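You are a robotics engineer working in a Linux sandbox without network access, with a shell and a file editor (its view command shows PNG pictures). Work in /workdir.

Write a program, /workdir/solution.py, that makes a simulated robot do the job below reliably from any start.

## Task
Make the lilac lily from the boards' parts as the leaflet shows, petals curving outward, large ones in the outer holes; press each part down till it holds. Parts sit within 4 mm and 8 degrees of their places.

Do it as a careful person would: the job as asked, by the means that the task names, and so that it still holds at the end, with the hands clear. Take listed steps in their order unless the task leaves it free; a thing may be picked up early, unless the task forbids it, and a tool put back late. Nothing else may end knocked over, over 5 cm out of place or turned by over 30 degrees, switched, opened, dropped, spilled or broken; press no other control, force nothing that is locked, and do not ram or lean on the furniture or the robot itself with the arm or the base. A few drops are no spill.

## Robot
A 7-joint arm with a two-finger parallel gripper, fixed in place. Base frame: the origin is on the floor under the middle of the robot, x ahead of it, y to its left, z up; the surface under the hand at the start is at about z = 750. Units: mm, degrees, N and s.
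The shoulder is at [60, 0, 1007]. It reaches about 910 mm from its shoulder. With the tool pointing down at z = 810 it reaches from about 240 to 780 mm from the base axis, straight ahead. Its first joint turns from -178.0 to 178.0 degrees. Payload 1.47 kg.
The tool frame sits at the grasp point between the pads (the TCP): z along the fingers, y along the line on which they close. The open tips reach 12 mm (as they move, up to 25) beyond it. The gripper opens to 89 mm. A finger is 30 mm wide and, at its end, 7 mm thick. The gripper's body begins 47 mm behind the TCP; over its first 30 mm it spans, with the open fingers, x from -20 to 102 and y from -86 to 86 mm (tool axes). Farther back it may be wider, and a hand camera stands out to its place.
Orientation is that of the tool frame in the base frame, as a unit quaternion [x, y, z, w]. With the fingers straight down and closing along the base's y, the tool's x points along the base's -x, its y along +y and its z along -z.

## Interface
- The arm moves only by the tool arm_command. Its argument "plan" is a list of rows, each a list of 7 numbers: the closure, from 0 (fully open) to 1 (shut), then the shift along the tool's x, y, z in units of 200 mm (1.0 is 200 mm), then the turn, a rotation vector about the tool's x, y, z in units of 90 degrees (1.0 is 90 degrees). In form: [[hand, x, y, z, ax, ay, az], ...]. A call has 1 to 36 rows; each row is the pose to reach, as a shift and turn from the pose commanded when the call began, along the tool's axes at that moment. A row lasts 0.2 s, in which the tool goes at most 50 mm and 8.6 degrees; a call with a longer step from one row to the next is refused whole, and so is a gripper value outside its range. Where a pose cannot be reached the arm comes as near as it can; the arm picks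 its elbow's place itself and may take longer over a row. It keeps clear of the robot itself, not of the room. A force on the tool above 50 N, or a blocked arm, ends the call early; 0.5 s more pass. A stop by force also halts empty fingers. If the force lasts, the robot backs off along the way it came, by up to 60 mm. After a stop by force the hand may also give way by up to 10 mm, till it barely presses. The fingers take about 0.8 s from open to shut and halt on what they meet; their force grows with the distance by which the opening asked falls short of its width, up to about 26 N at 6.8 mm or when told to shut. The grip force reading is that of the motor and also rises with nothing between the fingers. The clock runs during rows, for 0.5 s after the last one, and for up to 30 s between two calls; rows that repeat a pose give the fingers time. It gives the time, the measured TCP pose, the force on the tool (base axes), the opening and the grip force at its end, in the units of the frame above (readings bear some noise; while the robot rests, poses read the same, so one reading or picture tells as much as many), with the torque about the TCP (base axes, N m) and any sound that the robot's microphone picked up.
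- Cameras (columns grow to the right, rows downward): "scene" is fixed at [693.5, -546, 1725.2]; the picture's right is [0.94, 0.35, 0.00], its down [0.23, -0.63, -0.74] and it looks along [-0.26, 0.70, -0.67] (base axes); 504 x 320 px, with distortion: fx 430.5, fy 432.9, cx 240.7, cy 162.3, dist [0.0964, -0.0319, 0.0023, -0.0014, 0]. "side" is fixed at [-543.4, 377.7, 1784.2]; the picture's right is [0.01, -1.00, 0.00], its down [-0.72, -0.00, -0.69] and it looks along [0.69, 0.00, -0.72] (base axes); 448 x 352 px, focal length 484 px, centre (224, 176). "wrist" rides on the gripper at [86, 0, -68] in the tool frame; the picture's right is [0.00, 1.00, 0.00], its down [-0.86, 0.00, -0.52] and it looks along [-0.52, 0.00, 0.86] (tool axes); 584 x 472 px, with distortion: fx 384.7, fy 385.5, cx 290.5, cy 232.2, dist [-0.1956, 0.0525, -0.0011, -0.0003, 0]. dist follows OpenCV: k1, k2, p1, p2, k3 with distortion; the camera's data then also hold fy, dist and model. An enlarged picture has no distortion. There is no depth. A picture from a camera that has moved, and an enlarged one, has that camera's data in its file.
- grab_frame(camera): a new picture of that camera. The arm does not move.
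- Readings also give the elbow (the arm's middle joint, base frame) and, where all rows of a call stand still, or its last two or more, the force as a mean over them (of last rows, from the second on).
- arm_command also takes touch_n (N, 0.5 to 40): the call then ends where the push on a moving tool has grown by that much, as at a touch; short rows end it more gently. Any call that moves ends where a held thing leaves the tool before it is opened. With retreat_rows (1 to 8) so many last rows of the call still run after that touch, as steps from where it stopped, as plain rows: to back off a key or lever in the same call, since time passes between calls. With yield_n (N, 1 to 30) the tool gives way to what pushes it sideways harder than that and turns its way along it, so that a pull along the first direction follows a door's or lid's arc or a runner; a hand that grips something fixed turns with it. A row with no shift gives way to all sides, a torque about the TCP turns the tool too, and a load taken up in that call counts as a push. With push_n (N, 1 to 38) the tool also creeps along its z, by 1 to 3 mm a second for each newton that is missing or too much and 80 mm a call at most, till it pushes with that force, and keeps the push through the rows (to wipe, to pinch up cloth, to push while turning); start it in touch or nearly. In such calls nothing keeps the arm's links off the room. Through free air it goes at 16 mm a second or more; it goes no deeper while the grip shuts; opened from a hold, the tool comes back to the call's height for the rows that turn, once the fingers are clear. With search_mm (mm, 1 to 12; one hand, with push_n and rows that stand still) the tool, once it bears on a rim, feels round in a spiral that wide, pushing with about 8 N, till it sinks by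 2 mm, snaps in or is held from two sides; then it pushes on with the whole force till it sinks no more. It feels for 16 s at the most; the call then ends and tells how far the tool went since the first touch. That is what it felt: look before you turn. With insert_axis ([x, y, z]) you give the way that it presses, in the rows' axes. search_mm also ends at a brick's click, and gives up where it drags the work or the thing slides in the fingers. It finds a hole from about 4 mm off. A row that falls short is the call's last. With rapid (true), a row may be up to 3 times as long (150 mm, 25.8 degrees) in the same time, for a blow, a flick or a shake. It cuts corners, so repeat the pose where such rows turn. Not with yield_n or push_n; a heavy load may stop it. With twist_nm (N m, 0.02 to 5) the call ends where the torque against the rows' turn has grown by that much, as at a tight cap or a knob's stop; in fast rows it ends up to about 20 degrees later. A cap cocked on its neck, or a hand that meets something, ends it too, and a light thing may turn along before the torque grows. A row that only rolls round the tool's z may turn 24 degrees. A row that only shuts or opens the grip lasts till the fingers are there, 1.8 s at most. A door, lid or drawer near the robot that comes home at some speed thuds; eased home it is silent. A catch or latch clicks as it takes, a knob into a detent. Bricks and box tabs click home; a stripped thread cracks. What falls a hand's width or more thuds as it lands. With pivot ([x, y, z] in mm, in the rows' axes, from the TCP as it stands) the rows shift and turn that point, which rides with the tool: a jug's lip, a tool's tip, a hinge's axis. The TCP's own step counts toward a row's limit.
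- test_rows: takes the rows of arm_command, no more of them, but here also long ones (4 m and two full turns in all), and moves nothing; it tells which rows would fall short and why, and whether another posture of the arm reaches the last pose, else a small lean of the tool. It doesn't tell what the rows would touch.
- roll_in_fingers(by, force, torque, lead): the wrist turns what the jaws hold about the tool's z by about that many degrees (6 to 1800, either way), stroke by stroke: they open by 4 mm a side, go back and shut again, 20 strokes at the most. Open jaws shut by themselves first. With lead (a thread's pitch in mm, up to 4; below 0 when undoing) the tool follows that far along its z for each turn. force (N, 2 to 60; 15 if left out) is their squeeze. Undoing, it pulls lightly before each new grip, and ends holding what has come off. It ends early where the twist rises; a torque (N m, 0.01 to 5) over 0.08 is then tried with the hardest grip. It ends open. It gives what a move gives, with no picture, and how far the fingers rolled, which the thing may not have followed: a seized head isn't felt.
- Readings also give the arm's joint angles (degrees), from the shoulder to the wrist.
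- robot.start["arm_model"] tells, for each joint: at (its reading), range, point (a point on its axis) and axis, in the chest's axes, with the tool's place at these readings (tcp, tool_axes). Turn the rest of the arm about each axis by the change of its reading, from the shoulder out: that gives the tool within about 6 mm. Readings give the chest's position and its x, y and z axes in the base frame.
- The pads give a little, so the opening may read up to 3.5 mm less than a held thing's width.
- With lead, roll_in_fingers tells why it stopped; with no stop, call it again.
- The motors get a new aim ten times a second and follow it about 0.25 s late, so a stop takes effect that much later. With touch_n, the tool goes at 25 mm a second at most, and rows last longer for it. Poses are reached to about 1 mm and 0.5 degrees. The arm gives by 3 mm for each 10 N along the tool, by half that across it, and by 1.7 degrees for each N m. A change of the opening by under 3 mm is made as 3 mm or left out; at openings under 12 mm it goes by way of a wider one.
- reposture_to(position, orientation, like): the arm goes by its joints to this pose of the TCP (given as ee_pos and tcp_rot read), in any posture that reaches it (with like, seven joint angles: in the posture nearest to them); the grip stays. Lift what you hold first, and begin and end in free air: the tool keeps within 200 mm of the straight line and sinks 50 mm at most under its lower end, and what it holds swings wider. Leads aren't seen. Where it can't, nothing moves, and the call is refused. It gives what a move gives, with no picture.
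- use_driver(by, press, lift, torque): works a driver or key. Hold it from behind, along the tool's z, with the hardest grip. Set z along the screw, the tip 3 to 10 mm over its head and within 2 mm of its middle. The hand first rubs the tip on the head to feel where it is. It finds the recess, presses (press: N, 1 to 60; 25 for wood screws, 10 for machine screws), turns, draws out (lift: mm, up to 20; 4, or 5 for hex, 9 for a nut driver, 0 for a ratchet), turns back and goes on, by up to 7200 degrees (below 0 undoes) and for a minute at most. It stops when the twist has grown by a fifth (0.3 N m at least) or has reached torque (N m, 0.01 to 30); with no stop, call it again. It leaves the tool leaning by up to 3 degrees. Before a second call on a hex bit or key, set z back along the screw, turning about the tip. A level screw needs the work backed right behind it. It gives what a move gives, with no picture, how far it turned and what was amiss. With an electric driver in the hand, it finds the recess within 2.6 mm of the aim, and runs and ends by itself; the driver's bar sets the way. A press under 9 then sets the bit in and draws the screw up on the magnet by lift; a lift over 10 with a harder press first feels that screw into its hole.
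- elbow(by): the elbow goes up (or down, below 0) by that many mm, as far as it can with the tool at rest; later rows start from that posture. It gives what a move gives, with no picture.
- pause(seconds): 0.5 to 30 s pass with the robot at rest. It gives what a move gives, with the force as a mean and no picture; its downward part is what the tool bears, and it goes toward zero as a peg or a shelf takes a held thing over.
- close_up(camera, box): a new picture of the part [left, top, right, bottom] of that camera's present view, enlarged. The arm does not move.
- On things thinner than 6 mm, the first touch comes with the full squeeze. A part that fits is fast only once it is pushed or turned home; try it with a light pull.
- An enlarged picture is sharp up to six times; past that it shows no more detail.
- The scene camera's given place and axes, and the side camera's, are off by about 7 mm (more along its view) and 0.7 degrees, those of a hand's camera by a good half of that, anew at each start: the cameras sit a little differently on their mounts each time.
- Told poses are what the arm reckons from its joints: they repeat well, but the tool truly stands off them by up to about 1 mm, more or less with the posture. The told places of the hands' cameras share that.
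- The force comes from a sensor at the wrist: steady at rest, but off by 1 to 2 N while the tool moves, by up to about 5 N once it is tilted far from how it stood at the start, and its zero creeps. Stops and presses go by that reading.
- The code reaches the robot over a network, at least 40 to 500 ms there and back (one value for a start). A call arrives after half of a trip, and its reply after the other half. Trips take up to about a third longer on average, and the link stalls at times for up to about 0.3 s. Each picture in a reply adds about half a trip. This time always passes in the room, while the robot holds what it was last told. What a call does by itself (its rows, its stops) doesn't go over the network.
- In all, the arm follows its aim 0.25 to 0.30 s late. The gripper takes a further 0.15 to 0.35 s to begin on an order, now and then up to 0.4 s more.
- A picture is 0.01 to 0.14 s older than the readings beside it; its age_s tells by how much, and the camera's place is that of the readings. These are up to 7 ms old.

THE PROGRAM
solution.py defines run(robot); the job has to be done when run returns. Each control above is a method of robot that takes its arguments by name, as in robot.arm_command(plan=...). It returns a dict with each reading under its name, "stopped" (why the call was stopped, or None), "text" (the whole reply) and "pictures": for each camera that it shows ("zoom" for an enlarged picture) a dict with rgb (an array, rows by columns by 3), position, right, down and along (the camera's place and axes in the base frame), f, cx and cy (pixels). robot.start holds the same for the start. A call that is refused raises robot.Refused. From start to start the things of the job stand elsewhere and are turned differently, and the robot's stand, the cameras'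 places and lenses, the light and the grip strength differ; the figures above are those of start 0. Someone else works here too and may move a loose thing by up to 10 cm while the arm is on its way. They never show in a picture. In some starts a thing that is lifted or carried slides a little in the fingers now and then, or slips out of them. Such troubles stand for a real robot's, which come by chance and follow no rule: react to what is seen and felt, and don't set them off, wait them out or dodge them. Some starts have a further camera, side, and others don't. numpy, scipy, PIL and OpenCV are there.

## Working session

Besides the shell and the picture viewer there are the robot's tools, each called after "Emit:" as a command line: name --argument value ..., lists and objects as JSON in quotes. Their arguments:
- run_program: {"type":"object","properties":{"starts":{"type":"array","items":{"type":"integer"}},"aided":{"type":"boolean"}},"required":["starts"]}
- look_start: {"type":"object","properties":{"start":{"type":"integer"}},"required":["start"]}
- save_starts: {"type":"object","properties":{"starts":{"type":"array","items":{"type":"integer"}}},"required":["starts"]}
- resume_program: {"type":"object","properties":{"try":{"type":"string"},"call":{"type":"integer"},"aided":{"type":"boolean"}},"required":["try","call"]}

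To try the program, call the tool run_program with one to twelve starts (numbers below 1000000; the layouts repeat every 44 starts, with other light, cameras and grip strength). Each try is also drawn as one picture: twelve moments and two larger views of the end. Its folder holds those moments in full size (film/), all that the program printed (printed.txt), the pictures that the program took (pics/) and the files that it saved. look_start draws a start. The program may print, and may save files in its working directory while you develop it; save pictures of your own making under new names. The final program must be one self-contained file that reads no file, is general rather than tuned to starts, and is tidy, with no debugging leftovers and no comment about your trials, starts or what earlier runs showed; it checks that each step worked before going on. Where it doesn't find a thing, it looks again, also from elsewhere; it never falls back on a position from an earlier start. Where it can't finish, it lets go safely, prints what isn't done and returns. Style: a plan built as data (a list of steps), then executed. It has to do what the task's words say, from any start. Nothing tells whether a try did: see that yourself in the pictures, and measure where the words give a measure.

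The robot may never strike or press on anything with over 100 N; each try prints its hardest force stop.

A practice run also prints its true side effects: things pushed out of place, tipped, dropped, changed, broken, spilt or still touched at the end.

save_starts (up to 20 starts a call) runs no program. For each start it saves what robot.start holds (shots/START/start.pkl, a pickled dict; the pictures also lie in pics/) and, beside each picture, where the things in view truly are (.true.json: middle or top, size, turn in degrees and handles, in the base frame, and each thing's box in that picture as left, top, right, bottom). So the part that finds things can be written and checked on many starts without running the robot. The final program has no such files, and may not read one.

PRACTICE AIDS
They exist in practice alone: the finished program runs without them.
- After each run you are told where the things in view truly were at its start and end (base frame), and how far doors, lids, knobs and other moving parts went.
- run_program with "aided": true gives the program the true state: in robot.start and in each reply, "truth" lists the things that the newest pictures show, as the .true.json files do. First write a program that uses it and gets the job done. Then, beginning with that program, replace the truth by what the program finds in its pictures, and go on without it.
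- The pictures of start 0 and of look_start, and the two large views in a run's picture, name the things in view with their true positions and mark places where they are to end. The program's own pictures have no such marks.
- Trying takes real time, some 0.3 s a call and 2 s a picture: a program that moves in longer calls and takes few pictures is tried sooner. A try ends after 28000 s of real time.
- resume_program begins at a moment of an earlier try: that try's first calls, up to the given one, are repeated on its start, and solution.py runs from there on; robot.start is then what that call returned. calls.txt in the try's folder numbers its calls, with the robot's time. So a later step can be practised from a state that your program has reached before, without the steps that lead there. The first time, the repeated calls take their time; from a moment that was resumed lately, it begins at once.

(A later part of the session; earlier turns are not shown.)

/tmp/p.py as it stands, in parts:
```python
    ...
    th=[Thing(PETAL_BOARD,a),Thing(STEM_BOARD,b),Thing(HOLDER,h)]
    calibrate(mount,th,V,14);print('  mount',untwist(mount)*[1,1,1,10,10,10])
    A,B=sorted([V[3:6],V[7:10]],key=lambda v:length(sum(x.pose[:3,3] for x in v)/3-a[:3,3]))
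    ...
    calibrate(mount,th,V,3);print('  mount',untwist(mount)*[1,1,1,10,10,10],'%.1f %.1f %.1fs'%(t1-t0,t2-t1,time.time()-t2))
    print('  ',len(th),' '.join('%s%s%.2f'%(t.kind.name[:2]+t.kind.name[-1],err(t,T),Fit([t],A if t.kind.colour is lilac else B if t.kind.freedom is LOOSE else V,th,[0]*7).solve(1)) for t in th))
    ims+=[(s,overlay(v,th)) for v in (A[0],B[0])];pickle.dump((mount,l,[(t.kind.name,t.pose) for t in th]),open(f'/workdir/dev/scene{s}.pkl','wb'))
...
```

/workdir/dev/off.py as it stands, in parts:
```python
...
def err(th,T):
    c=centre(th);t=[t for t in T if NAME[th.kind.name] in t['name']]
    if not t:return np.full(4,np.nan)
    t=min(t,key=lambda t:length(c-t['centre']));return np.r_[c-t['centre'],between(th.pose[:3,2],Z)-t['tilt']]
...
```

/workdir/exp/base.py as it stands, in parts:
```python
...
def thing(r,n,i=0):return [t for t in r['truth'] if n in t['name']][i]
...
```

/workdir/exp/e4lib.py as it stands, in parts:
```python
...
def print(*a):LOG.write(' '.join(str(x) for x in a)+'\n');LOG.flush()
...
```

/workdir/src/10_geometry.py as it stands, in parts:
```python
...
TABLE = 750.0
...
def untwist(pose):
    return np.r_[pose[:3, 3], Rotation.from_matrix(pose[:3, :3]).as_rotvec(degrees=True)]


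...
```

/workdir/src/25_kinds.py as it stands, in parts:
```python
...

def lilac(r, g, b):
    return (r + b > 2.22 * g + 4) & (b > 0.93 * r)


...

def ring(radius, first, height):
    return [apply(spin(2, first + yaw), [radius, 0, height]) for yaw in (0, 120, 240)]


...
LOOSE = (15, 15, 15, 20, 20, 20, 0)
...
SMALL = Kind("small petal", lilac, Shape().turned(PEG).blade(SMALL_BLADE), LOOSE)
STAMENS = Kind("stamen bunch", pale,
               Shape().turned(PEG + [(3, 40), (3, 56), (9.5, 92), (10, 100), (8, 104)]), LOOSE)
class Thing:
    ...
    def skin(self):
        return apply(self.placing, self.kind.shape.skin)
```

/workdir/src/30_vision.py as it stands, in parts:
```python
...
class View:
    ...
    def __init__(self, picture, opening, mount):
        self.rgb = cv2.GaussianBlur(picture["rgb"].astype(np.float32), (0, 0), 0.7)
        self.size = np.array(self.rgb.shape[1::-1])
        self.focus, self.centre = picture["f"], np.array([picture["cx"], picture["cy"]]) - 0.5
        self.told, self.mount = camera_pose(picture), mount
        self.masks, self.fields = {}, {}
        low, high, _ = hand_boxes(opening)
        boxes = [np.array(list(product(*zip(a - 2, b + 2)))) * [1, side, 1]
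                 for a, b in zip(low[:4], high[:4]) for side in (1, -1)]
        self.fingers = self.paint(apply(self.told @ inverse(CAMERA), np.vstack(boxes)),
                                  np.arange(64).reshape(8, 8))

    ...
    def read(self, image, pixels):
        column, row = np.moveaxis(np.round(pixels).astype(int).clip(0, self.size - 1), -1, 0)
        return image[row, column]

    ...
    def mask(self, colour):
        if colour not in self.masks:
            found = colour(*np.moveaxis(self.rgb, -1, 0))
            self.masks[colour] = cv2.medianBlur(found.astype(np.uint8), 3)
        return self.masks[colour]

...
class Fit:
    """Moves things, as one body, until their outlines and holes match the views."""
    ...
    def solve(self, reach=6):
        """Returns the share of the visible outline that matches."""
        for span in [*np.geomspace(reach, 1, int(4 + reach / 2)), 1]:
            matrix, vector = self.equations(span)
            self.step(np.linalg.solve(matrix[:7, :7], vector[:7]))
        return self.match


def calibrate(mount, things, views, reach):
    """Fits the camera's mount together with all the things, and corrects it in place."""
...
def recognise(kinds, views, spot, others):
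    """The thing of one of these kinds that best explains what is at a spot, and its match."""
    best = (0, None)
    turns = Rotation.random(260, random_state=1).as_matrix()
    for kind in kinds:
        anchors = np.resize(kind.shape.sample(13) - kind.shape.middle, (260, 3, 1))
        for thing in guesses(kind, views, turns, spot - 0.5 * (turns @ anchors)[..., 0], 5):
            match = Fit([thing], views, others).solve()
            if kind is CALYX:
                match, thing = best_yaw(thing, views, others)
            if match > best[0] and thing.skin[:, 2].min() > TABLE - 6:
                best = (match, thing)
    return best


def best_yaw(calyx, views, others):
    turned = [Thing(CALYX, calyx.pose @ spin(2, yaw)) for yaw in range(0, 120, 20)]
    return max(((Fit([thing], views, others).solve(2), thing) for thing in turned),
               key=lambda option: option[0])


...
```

View /workdir/view/m.png

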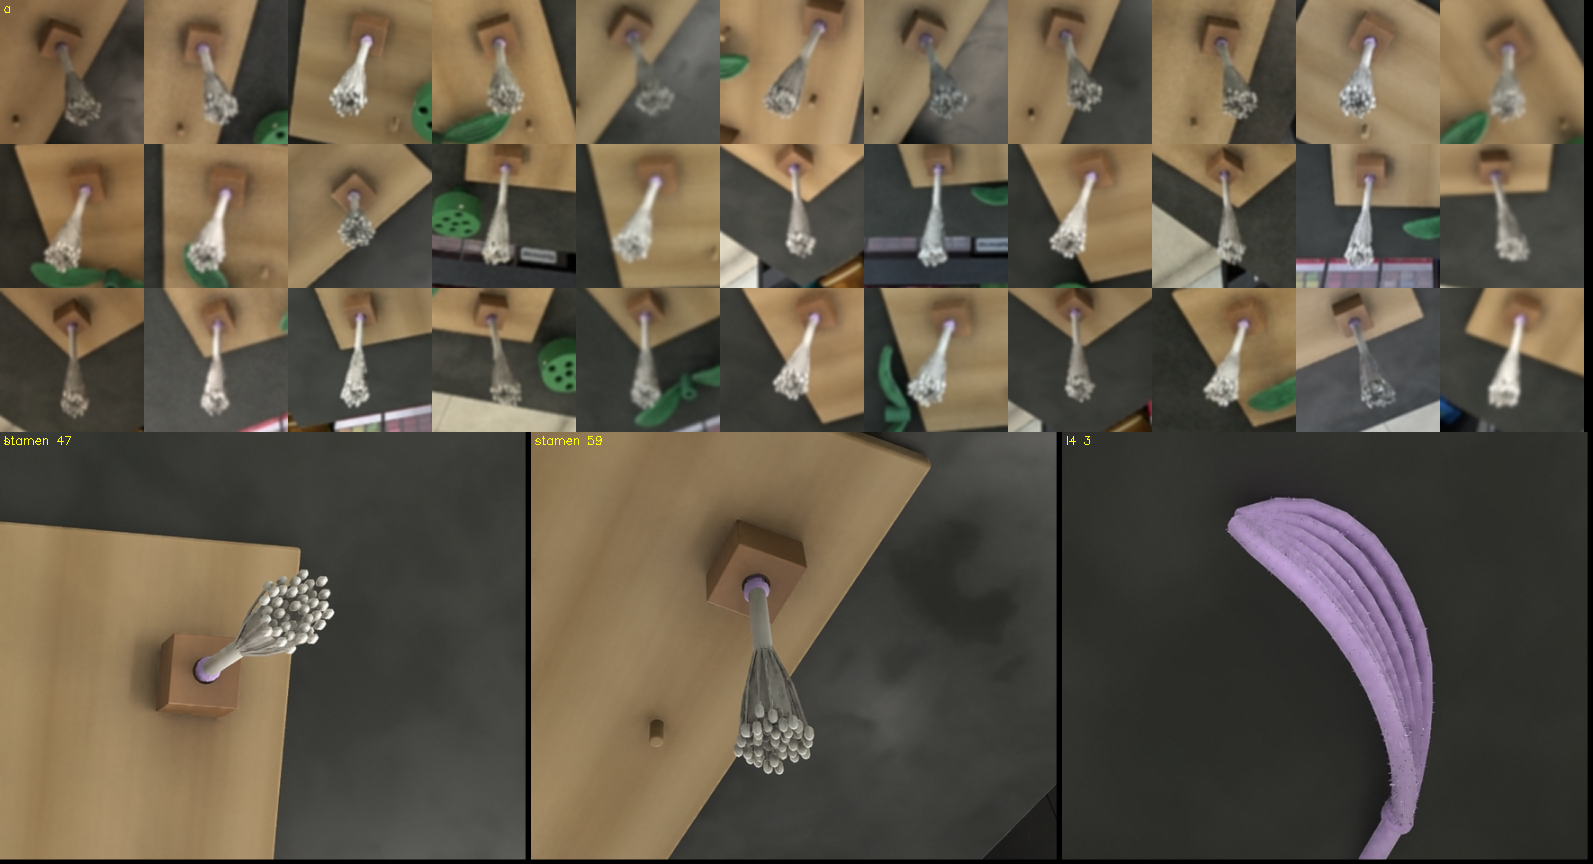

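```bash
cd /workdir && python - <<'E'
s=open('src/25_kinds.py').read()
a=s.index('def lilac');b=s.index('def ring')
s=s[:a]+'''def lilac(view):
    r, g, b = view.channels
    return (r + b > 2.22 * g + 4) & (b > 0.93 * r)


def green(view):
    r, g, b = view.channels
    return (r + b < 1.58 * g - 2) & (r < 0.87 * g)


def wood(view):
    r, g, b = view.channels
    return (r - b > 0.34 * g + 3) & (r > 1.06 * g) & (r < 1.8 * g)


def greyness(view):
    """The brightness of pixels that have no colour, else 0."""
    r, g, b = view.channels
    return g * ((abs(r - b) < 0.29 * g) & (abs(r + b - 2 * g) < 0.2 * g))


def pale(view):
    return greyness(view) > np.clip(1.8 * np.percentile(view.channels[1], 15), 65, 110)


def white(view):
    """Slender things that are grey or white and brighter than the table around them, or lilac."""
    grey, size = greyness(view), int(0.1 * view.focus)
    ground = cv2.morphologyEx(grey, cv2.MORPH_OPEN, np.ones((size | 1, size | 1)))
    found = ((grey > 1.2 * ground + 5) & (grey > 45) | lilac(view)).astype(np.uint8)
    brush = cv2.getStructuringElement(cv2.MORPH_ELLIPSE, (size // 14 | 3,) * 2)
    return cv2.morphologyEx(cv2.medianBlur(found, 3), cv2.MORPH_CLOSE, brush)


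'''+s[b:]
s=s.replace('"stamen bunch", pale','"stamen bunch", white')
open('src/25_kinds.py','w').write(s)
s=open('src/30_vision.py').read()
s=s.replace('''            found = colour(*np.moveaxis(self.rgb, -1, 0))
            self.masks[colour] = cv2.medianBlur(found.astype(np.uint8), 3)
''','''            self.masks[colour] = cv2.medianBlur(colour(self).astype(np.uint8), 3)
''').replace('''        self.size = np''','''        self.channels = cv2.split(self.rgb)
        self.size = np''')
s=s.replace("thing.skin[:, 2].min() > TABLE - 6:","supported(thing, others):")
s=s.replace('''def best_yaw(''','''def supported(thing, others):
    height = thing.skin[:, 2].min() - TABLE
    gap = cKDTree(np.vstack([other.skin for other in others])).query(thing.skin)[0].min()
    return height > -6 and min(height, gap) < 6


def best_yaw(''')
open('src/30_vision.py','w').write(s)
s=open('/tmp/p.py').read()
s=s.replace("calibrate(mount,th,V,14);print('  mount',untwist(mount)*[1,1,1,10,10,10])","calibrate(mount,th,V,14)")
a=s.index("    print('  ',len(th)");b=s.index("    ims+=")
s=s[:a]+'''    E=np.array([err(t,T) for t in th]);m=np.nanmedian(E,0);print('  ',len(th),'med',m,' '.join('%s%s%.2f'%(t.kind.name[:2]+t.kind.name[-1],e if abs(e-m).max()>2 else '',Fit([t],A if t.kind.colour is lilac else B if t.kind.freedom is LOOSE else V,th,[0]*7).solve(1)) for t,e in zip(th,E)))
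'''+s[b:]
open('dev/percept.py','w').write(s)
E
export OMP_NUM_THREADS=1 OPENBLAS_NUM_THREADS=1; (python dev/percept.py 0 19 4 6 10 9 18 > /tmp/o1 2>&1 & python dev/percept.py 13 23 24 7 17 28 1 > /tmp/o2 2>&1; wait); cat /tmp/o1 /tmp/o2
```

```text
0 scores 0.83 0.67 0.94 0.80 H [15.9  2.7] L [-102.4  216.1   -3. ] [  -4.4 -130.8    1.6] 1.1s
  mount [-0.5 -3.5 -3.7  4.9 -0.5  2.7] 4.6 3.2 1.0s
   12 med [-0.1  0.3  0.7  0.4] ped0.66 std0.38 hor0.67 lal0.83 lal0.75 sml[-0.3  0.3  3.3  1.7]0.82 sml0.68 sml0.62 lal0.60 ler0.74 cax0.83 stm0.74
19 scores 0.77 0.76 0.98 0.76 H [12.9 20.5] L [-82.5 150.5  -9. ] [  -1.8 -127.1   -0.3] 1.0s
  mount [ 1.4 -4.1 -6.7  3.4 -0.7  2.7] 4.7 4.8 1.1s
   13 med [ 0.1 -0.7  0.2  0. ] ped0.74 std0.69 hor0.81 lal0.85 lal0.82 sml0.79 lal0.77 sml0.79 sml0.68 ler0.81 stm0.75 cax0.85 sth[ 0.1 -0.6  2.3  0.2]0.66
4 scores 0.79 0.78 0.89 0.75 H [  4.9 122.9] L [-116.9  217.    -6. ] [   2.7 -120.6    1.6] 1.0s
  mount [ 2.1  0.1 -3.1  0.2  0.9  1.7] 2.9 1.8 1.0s
   13 med [ 0.5 -0.   0.2  0. ] ped0.81 std0.78 hor0.73 lal0.88 lal0.90 sml0.92 sml0.85 lal0.89 sml0.81 cax0.90 ler0.87 stm0.77 sth0.68
6 scores 0.79 0.59 0.92 0.80 H [ 24.8 148.5] L [-106.   262.8   -6. ] [ -10.7 -119.9    0.1] 1.1s
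  mount [-0.6 -1.  -2.  -1.8  4.5  5. ] 3.1 3.3 1.1s
   13 med [-1.   0.   0.6  0.1] ped[ 24.  -25.8  -0.    0. ]0.29 std0.77 hor0.73 lal0.87 lal0.92 sml0.89 lal0.83 sml0.85 sml0.90 cax0.78 ler0.83 stm0.72 sth0.56
10 scores 0.85 0.73 0.90 0.77 H [ 55.5 115.8] L [-50.9 258.8  -6. ] [  -6.1 -116.9   -0.5] 1.1s
  mount [1.6 1.5 5.6 0.4 1.6 0.4] 2.8 9.8 1.1s
   13 med [ 1.5  1.   0.2 -0.1] ped0.70 std0.89 hor0.70 lal0.89 lal0.82 lal0.86 sml0.77 sml0.78 sml0.83 ler0.81 stm0.73 cax0.67 sth0.67
9 scores 0.78 0.75 0.92 0.76 H [ 6.6 33.4] L [-105.2  161.6   -9. ] [   5.8 -125.1   -2.3] 1.1s
18 scores 0.80 0.79 0.93 0.80 H [30.  98.8] L [-81.2 230.2  -6. ]  1.1s
13 scores 0.78 0.57 0.90 0.77 H [  2.3 115.9] L [-106.1  211.5   -3. ] [  -0.7 -121.     0.2] 1.1s
  mount [-2.1  3.5 -3.5 -0.7 -4.8  1.1] 2.8 2.3 1.1s
   13 med [-1.5  0.5  0.8  0. ] ped0.84 std0.78 hor0.74 lal0.84 lal0.92 lal0.93 sml0.76 sml0.79 sml0.77 cax0.78 ler0.75 stm0.72 sth0.64
23 scores 0.80 0.75 0.94 0.74 H [19.1 46.9] L [-110.4  211.7   -3. ] [  -2.2 -121.    -1.2] 1.0s
  mount [-0.3  0.9  2.4  1.8 -0.4  2.7] 2.5 6.9 1.1s
   13 med [-0.9  0.7  0.3 -0.1] ped0.71 std0.81 hor0.73 lal0.90 lal0.78 lal0.78 sml0.89 sml0.83 sml0.88 ler0.73 stm0.74 cax0.82 sth0.60
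24 scores 0.82 0.60 0.90 0.80 H [ 44.1 118.6] L [-97.2 246.7  -6. ] [  -9.8 -117.9   -0.2] 1.1s
  mount [ 1.5  1.1 -5.3 -3.1  0.8  4. ] 2.8 2.0 1.1s
   13 med [-0.  -0.3  0.2  0.1] ped0.83 std0.82 hor0.79 lal0.81 lal0.86 lal0.91 sml0.87 sml0.83 sml0.77 cax0.87 ler0.72 stm0.76 sth0.66
7 scores 0.79 0.77 0.89 0.80 H [ -1.5 176.8] L [-100.8  269.8    3. ] [  -1.2 -128.2   -2.9] 1.1s
  mount [-2.7 -2.8 -7.  -2.3 -2.8 -1.3] 2.8 4.7 1.0s
   12 med [-0.7 -1.1  0.1  0. ] ped0.75 std0.69 hor0.72 sml0.92 lal0.91 lal0.83 lal0.84 sml0.95 sml0.83 cax0.81 stm0.72 ler[ 0.3 -0.4 -0.7  3.2]0.73
17 scores 0.69 0.63 0.95 0.77 H [-44.8  49.1] L [-112.3  238.1   -3. ] [  -5.1 -119.9   -0.2] 1.0s
  mount [ 0.5 -1.8  2.3  0.   2.7  2.1] 7.0 2.3 1.1s
   13 med [ 0.1 -0.4  0.1  0. ] ped0.66 std0.52 hor0.69 sml0.93 lal0.87 sml0.87 lal0.77 lal0.76 sml0.80 cax0.89 ler0.86 stm0.72 sth0.66
28 scores 0.77 0.49 0.94 0.81 H [-23.7  98.2] L [-108.9  246.6   -6. ] [ -10.4 -128.4    0.4] 1.0s
  mount [ 2.8  0.1 -2.3  2.3 -0.2  7.3] 4.4 4.2 1.0s
   12 med [-1.7 -0.   0.2  0. ] ped0.76 std0.77 hor0.71 lal0.83 sml0.76 lal0.73 sml0.81 sml0.68 ler0.72 cax0.80 stm0.63 sth0.60
1 scores 0.81 0.76 0.93 0.79 H [ 38.2 119.4] L [-86.7 219.5  -3. ]  1.0s
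```

```bash
cd /workdir && ls && wc -l src/*.py dev/*.py && cat src/10_geometry.py
```

```text
dev
exp
pics
runs
shots
solution.py
src
start0
tools
view
  183 src/10_geometry.py
   93 src/20_shapes.py
   91 src/25_kinds.py
  328 src/30_vision.py
  173 src/40_arm.py
   38 dev/collect.py
   24 dev/off.py
   26 dev/percept.py
   29 dev/spy.py
  985 total
"""Builds the chenille lily: stem, leaf pair, calyx, large petals, small petals, stamens.

Every thing is found by fitting its shape to the wrist camera's pictures. A part that cannot go
home in the grip that it can be picked up with is first stood up elsewhere and gripped anew.
Poses are 4 x 4 matrices in the base frame; units are mm, degrees and N.
"""
from collections import namedtuple
from itertools import product

import cv2
import numpy as np
from scipy.spatial import cKDTree
from scipy.spatial.transform import Rotation

# ---------------------------------------------------------------- geometry

TABLE = 750.0
X, Y, Z = np.eye(3)


def length(v):
    return np.linalg.norm(v, axis=-1)


def unit(v):
    return np.asarray(v, float) / (length(v)[..., None] + 1e-12)


def spin(axis, degrees):
    """The turn about axis 0, 1 or 2; an array of angles gives an array of poses."""
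    a = np.radians(np.asarray(degrees, float))
    i, j = (axis + 1) % 3, (axis + 2) % 3
    pose = np.zeros(a.shape + (4, 4))
    pose[..., axis, axis] = pose[..., 3, 3] = 1
    pose[..., i, i] = pose[..., j, j] = np.cos(a)
    pose[..., j, i] = np.sin(a)
    pose[..., i, j] = -pose[..., j, i]
    return pose


def shift(offset):
    return frame(np.eye(3), offset)


def frame(axes, origin=(0, 0, 0)):
    pose = np.eye(4)
    pose[:3, :3], pose[:3, 3] = axes, origin
    return pose


def twist(motion):
    """The pose for a shift (first three numbers) and a rotation vector (last three)."""
    return frame(Rotation.from_rotvec(motion[3:6], degrees=True).as_matrix(), motion[:3])


def untwist(pose):
    return np.r_[pose[:3, 3], Rotation.from_matrix(pose[:3, :3]).as_rotvec(degrees=True)]


def about(point, motion):
    return shift(point) @ motion @ shift(-np.asarray(point))


def aligning(a, b):
    """The least turn that takes direction a to direction b."""
    axis = np.cross(a, b) + 1e-9 * X
    return twist(np.r_[0, 0, 0, unit(axis) * between(a, b)])


def between(a, b):
    return np.degrees(np.arccos(np.clip((unit(a) * unit(b)).sum(-1), -1, 1)))


def turn_between(a, b):
    trace = (a[..., :3, :3] * b[..., :3, :3]).sum((-1, -2))
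    return np.degrees(np.arccos(np.clip((trace - 1) / 2, -1, 1)))


def heading(v):
    return np.degrees(np.arctan2(v[..., 1], v[..., 0]))


def wrap(degrees, period=360):
    return (degrees + period / 2) % period - period / 2


def apply(pose, points):
    return np.asarray(points) @ pose[:3, :3].T + pose[:3, 3]


inverse = np.linalg.inv

# ---------------------------------------------------------------- the robot's shape

SHOULDER = np.array([60.0, 0, 1007])
UPPER_ARM = np.array([52.5, 0, 293])
FOREARM = np.array([-77.5, 0, 342.5])
HAND = np.array([-76, 0, 246.8])
JOINT_LOW = np.array([-130, -55, -110, 32, -172, -78, -172])
JOINT_HIGH = np.array([160, 105, 110, 162, 172, 145, 172])
OPEN = 88.8
CAMERA = shift([86.5, 0, -68]) @ spin(1, -31.1) @ spin(2, 90)


def forward(q):
    """The tool's pose, the elbow and the wrist for joint angles q, or for an array of them."""
    q = np.moveaxis(np.asarray(q, float), -1, 0)
    elbow = shift(SHOULDER) @ spin(2, q[0]) @ spin(1, q[1]) @ spin(2, q[2]) @ shift(UPPER_ARM)
    wrist = elbow @ spin(1, q[3]) @ shift(FOREARM)
    tool = wrist @ spin(2, q[4]) @ spin(1, q[5]) @ shift(HAND) @ spin(2, q[6] + 180)
    return tool, elbow[..., :3, 3], wrist[..., :3, 3]


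def postures(tool):
    """Joint angles that reach a pose, sampled over the last joint."""
    q7 = np.arange(-164.0, 165, 2)
    hand = tool @ spin(2, -180 - q7)
    reach = tool[:3, 3] - hand[:, :3, :3] @ HAND - SHOULDER
    bend = (length(reach) ** 2 - UPPER_ARM @ UPPER_ARM - FOREARM @ FOREARM) / (
        2 * length(UPPER_ARM) * length(FOREARM))
    q7, hand, reach, bend = (a[abs(bend) < 1] for a in (q7, hand, reach, bend))
    if not len(q7):
        return np.zeros((0, 7))
    q4 = np.degrees(np.arccos(bend)) + between(UPPER_ARM, FOREARM)
    in_forearm = spin(1, -q4)[:, :3, :3] @ UPPER_ARM + FOREARM
    in_hand = np.einsum("nji,nj->ni", hand[:, :3, :3], reach)
    cosine = in_forearm[:, 2] / np.hypot(in_hand[:, 0], in_hand[:, 2])
    found = []
    for wrist_side in (1, -1):
        q6 = wrap(np.degrees(wrist_side * np.arccos(cosine.clip(-1, 1))
                             - np.arctan2(in_hand[:, 0], in_hand[:, 2])))
        q5 = wrap(heading(in_forearm)
                  - heading(np.einsum("nij,nj->ni", spin(1, q6)[:, :3, :3], in_hand)))
        upper = hand @ spin(1, -q6) @ spin(2, -q5) @ spin(1, -q4)
        for side in (1, -1):
            q1, q2 = heading(side * upper[:, :3, 2]), side * between(upper[:, :3, 2], Z)
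            q3 = heading(side * upper[:, 2, :2] * [-1, 1])
            found.append(np.c_[q1, q2, q3, q4, q5, q6, q7][abs(cosine) < 1])
    q = np.vstack(found)
    return q[((q > JOINT_LOW) & (q < JOINT_HIGH)).all(1)]


def awkwardness(q):
    """A cost that is low with the elbow up and the joints well inside their ranges."""
    room = np.minimum(q - JOINT_LOW, JOINT_HIGH - q)
    return 0.5 * abs(q[..., 2]) + 0.1 * abs(q[..., 4]) + np.maximum(0, 18 - room).sum(-1)


def track(q, goal):
    """The joint angles that a straight move from q to the goal ends in, or None."""
    for _ in range(25):
        poses = forward(q + 0.01 * np.eye(8, 7, -1))[0]
        error = untwist(inverse(poses[0]) @ goal) / [17, 17, 17, 1, 1, 1]
        if length(error) < 0.03:
            return q if ((q > JOINT_LOW) & (q < JOINT_HIGH)).all() else None
        change = inverse(poses[0]) @ poses[1:] * 100
        slope = np.c_[change[:, :3, 3] / 17, np.degrees(change[:, [2, 0, 1], [1, 2, 0]])]
        step = slope @ np.linalg.solve(slope.T @ slope + 1e-4 * np.eye(6), error)
        q = q + step * min(1, 8 / abs(step).max())
    return None


def tip_depth(opening):
    return np.sqrt(55 ** 2 - (opening / 2 - 8.2) ** 2) - 30.2


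def hand_boxes(opening):
    """The +y half of the hand as boxes in the tool frame, each with the room that it is given."""
    y, z = opening / 2, tip_depth(opening)
    boxes = np.array([
        [-15, y, z - 38, 15, y + 6.5, z, 0],                  # pad
        [-8, y + 6, z - 42, 8, y + 13.5, z - 7, 0],           # finger
        [-14, y + 2, z - 75, 14, y + 20, z - 40, 1],          # knuckles
        [-12, y + 2, z - 75, 12, y + 28, z - 51, 1],
        [-7, 20, z - 98, 7, 0.8 * y + 55, z - 60, 2],         # outer link
        [-26, -50, -80, 26, 50, -47, 3],                      # body
        [-37, -52, -160, 37, 52, -80, 6],
        [-57, -17, -125, 0, 17, -80, 6],                      # plug
        [72, -17, -85, 101, 17, -57, 4],                      # camera
        [0, -17, -125, 114, 17, -76, 4]])
    return boxes[:, :3], boxes[:, 3:6], boxes[:, 6]
```

```bash
cd /workdir && cat src/20_shapes.py src/25_kinds.py
```

```text
# ---------------------------------------------------------------- shapes

class Shape:
    """A body made of convex pieces, with points all over its skin and holes in its top."""

    def __init__(self):
        self.corners = np.zeros((0, 3))
        self.pieces = []
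        self.skin = np.zeros((0, 3))
        self.holes = np.zeros((0, 3))

    def add(self, grid, skin):
        index = len(self.corners) + np.arange(grid.size // 3).reshape(grid.shape[:-1])
        self.corners = np.vstack([self.corners, grid.reshape(-1, 3)])
        skin = np.vstack([self.skin, skin.reshape(-1, 3)])
        self.skin = skin[np.unique(np.round(skin / 2.5), axis=0, return_index=True)[1]]
        self.middle = self.skin.mean(0)
        return index

    def box(self, low, high, spacing=4):
        ticks = [np.linspace(a, b, int((b - a) / spacing) + 2) for a, b in zip(low, high)]
        grid = np.stack(np.meshgrid(*ticks), -1).reshape(-1, 3)
        outside = (grid == high).any(1) | (grid == low)[:, :2].any(1)
        corners = np.array(list(product(*map(np.linspace, low, high, (5, 5, 2)))))
        self.pieces.append(self.add(corners, grid[outside]))
        return self

    def turned(self, profile, sides=16):
        """A body of revolution about z from (radius, height) pairs."""
        def rings(radius, height, count):
            a = np.arange(count) * 2 * np.pi / count
            return np.stack([np.outer(radius, np.cos(a)), np.outer(radius, np.sin(a)),
                             np.outer(height, np.ones(count))], -1)

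        radius, height = np.array(profile, float).T
        capped = np.c_[np.r_[0, radius, 0], np.r_[height[0], height, height[-1]]]
        fine = np.vstack([np.linspace(a, b, int(length(b - a) / 4) + 2)
                          for a, b in zip(capped, capped[1:])])
        index = self.add(rings(radius * 2 / (1 + np.cos(np.pi / sides)), height, sides),
                         rings(*fine.T, sides))
        self.pieces += [index[k:k + 2].ravel() for k in range(len(radius) - 1)]
        return self

    def blade(self, blade, yaw=0):
        """A curved, cupped blade with round edges that grows upward and toward +y."""
        spine, normal = blade_spine(blade)
        width, across = np.array(blade.widths), np.linspace(-1, 1, 5)
        cup = blade.cup[0] * width + blade.cup[1] * width ** 2 / 10
        sheet = (spine[:, None] + np.outer(width, across)[..., None] * X
                 + np.outer(cup, across ** 2)[..., None] * normal[:, None])
        a = np.arange(8)[:, None] * np.pi / 4
        pile = 1.04 * blade.pile * (np.cos(a) * X + np.sin(a) * normal[:, None, None])
        grid = apply(spin(2, yaw), sheet[:, :, None] + pile)
        index = self.add(grid, np.vstack([grid, (grid[1:] + grid[:-1]) / 2])[:, :, ::2])
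        self.pieces += [index[k:k + 2, j:j + 2].ravel()
                        for k in range(len(width) - 1) for j in range(4)]
        return self

    def drilled(self, holes):
        self.holes = np.array(holes, float)
        return self

    def sample(self, count):
        """So many points, spread evenly over the skin."""
        chosen, distance = [], length(self.skin - self.middle)
        for _ in range(count):
            chosen.append(self.skin[distance.argmax()])
            reach = length(self.skin - chosen[-1])
            distance = np.minimum(distance, reach) if len(chosen) > 1 else reach
        return np.array(chosen)


Blade = namedtuple("Blade", "root length bend pile cup widths")


def blade_spine(blade):
    """Points along a blade's middle line, and the normals of its inner face there."""
    t = np.linspace(0, 1, 2 * len(blade.widths) - 1)
    lean = np.radians(np.polyval(blade.bend, t))
    steps = np.c_[0 * t, np.sin(lean), np.cos(lean)][1::2] * blade.length / (len(blade.widths) - 1)
    spine = np.cumsum(np.vstack([np.r_[0, blade.root], steps]), 0)
    return spine, np.c_[0 * t, -np.cos(lean), np.sin(lean)][::2]


LARGE_BLADE = Blade((-0.57, 22.23), 89.97, (66.87, 20.77, 23.71), 2.36, (0.31, 0.03),
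                    (1.7, 5.7, 9.1, 11.9, 14.3, 15.5, 15.9, 16.2, 16.1, 14.8, 12.3, 8.0, 1.3))
SMALL_BLADE = Blade((-0.1, 23.6), 76.23, (83.29, -13.64, 9.53), 2.45, (0.36, -0.04),
                    (1.7, 4.2, 6.4, 8.1, 9.8, 10.7, 10.9, 11.0, 11.0, 10.0, 8.4, 5.3, 0.8))
LEAF_BLADE = Blade((7.49, 4.0), 63.16, (44.64, 7.47, 59.24), 2.5, (0, 0.29),
                   (0, 2.9, 4.7, 6.4, 7.9, 8.6, 8.9, 9.0, 8.9, 8.0, 6.6, 4.3, 0.6))
PEG = [(1.9, 0), (2.7, 1), (2.7, 9), (2.7, 18.6), (3.9, 19.2), (3.9, 21.2), (2.7, 22)]


# ---------------------------------------------------------------- the things of the job

def lilac(view):
    r, g, b = view.channels
    return (r + b > 2.22 * g + 4) & (b > 0.93 * r)


def green(view):
    r, g, b = view.channels
    return (r + b < 1.58 * g - 2) & (r < 0.87 * g)


def wood(view):
    r, g, b = view.channels
    return (r - b > 0.34 * g + 3) & (r > 1.06 * g) & (r < 1.8 * g)


def greyness(view):
    """The brightness of pixels that have no colour, else 0."""
    r, g, b = view.channels
    return g * ((abs(r - b) < 0.29 * g) & (abs(r + b - 2 * g) < 0.2 * g))


def pale(view):
    return greyness(view) > np.clip(1.8 * np.percentile(view.channels[1], 15), 65, 110)


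def white(view):
    """Slender things that are grey or white and brighter than the table around them, or lilac."""
    grey, size = greyness(view), int(0.1 * view.focus)
    ground = cv2.morphologyEx(grey, cv2.MORPH_OPEN, np.ones((size | 1, size | 1)))
    found = ((grey > 1.2 * ground + 5) & (grey > 45) | lilac(view)).astype(np.uint8)
    brush = cv2.getStructuringElement(cv2.MORPH_ELLIPSE, (size // 14 | 3,) * 2)
    return cv2.morphologyEx(cv2.medianBlur(found, 3), cv2.MORPH_CLOSE, brush)


def ring(radius, first, height):
    return [apply(spin(2, first + yaw), [radius, 0, height]) for yaw in (0, 120, 240)]


def board():
    return Shape().box((-120, -75, 6), (120, 75, 8), 5)


# How far a thing may be from where it is thought to be: shifts, turns, squash.
LOOSE = (15, 15, 15, 20, 20, 20, 0)
FLAT = (15, 15, 0.1, 0.05, 0.05, 10, 0)

Kind = namedtuple("Kind", "name colour shape freedom")
HOLDER = Kind("holder", pale, Shape().turned([(55, 10), (55, 15), (54, 16), (13, 16), (13, 50)], 64)
              .drilled([(0, 0, 47.5)]), FLAT)
PETAL_BOARD = Kind("petal board", wood, board().box((-87, 3, 8), (87, 27, 26))
                   .box((-87, -57, 8), (87, -33, 26))
                   .drilled(list(product((-75, 0, 75), (15, -45), [24.5]))), FLAT)
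STEM_BOARD = Kind("stem board", wood, board().box((-97, 23, 8), (-73, 47, 36))
                  .box((58, -52, 8), (82, -28, 26)).box((32, 35, 8), (38, 41, 24))
                  .box((-13, -38, 8), (-7, -32, 24))
                  .drilled([(-85, 35, 34.5), (70, -40, 24.5)]), FLAT)
STEM = Kind("stem", green, Shape().turned([(3, 0), (3, 25), (3, 53), (6, 59), (6, 75), (3, 75.1),
                                           (3, 95), (3, 115), (3, 139), (2.2, 140)]), LOOSE)
LEAVES = Kind("leaf pair", green, Shape().turned([(7, 0), (7, 10), (7, 20)], 24)
              .blade(LEAF_BLADE, 90).blade(LEAF_BLADE, -90).drilled([(0, 0, 18.5)]), LOOSE)
CALYX = Kind("calyx", green, Shape().turned([(7.5, 0), (7.5, 10), (23, 18), (23, 38)], 40)
             .drilled(ring(16.5, 90, 36.5) + ring(10.5, 30, 36.5) + [(0, 0, 36.5)]), LOOSE)
LARGE = Kind("large petal", lilac, Shape().turned(PEG).blade(LARGE_BLADE), LOOSE)
SMALL = Kind("small petal", lilac, Shape().turned(PEG).blade(SMALL_BLADE), LOOSE)
STAMENS = Kind("stamen bunch", white,
               Shape().turned(PEG + [(3, 40), (3, 56), (9.5, 92), (10, 100), (8, 104)]), LOOSE)


class Thing:
    """One thing of a kind. While it is held, it may be squashed to `scale` along `pinch`."""

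    def __init__(self, kind, pose):
        self.kind, self.pose = kind, pose
        self.pinch, self.scale = X, 1.0

    @property
    def placing(self):
        squash = frame(np.eye(3) + (self.scale - 1) * np.outer(self.pinch, self.pinch))
        return self.pose @ about(self.kind.shape.middle, squash)

    @property
    def middle(self):
        return apply(self.pose, self.kind.shape.middle)

    @property
    def skin(self):
        return apply(self.placing, self.kind.shape.skin)
```

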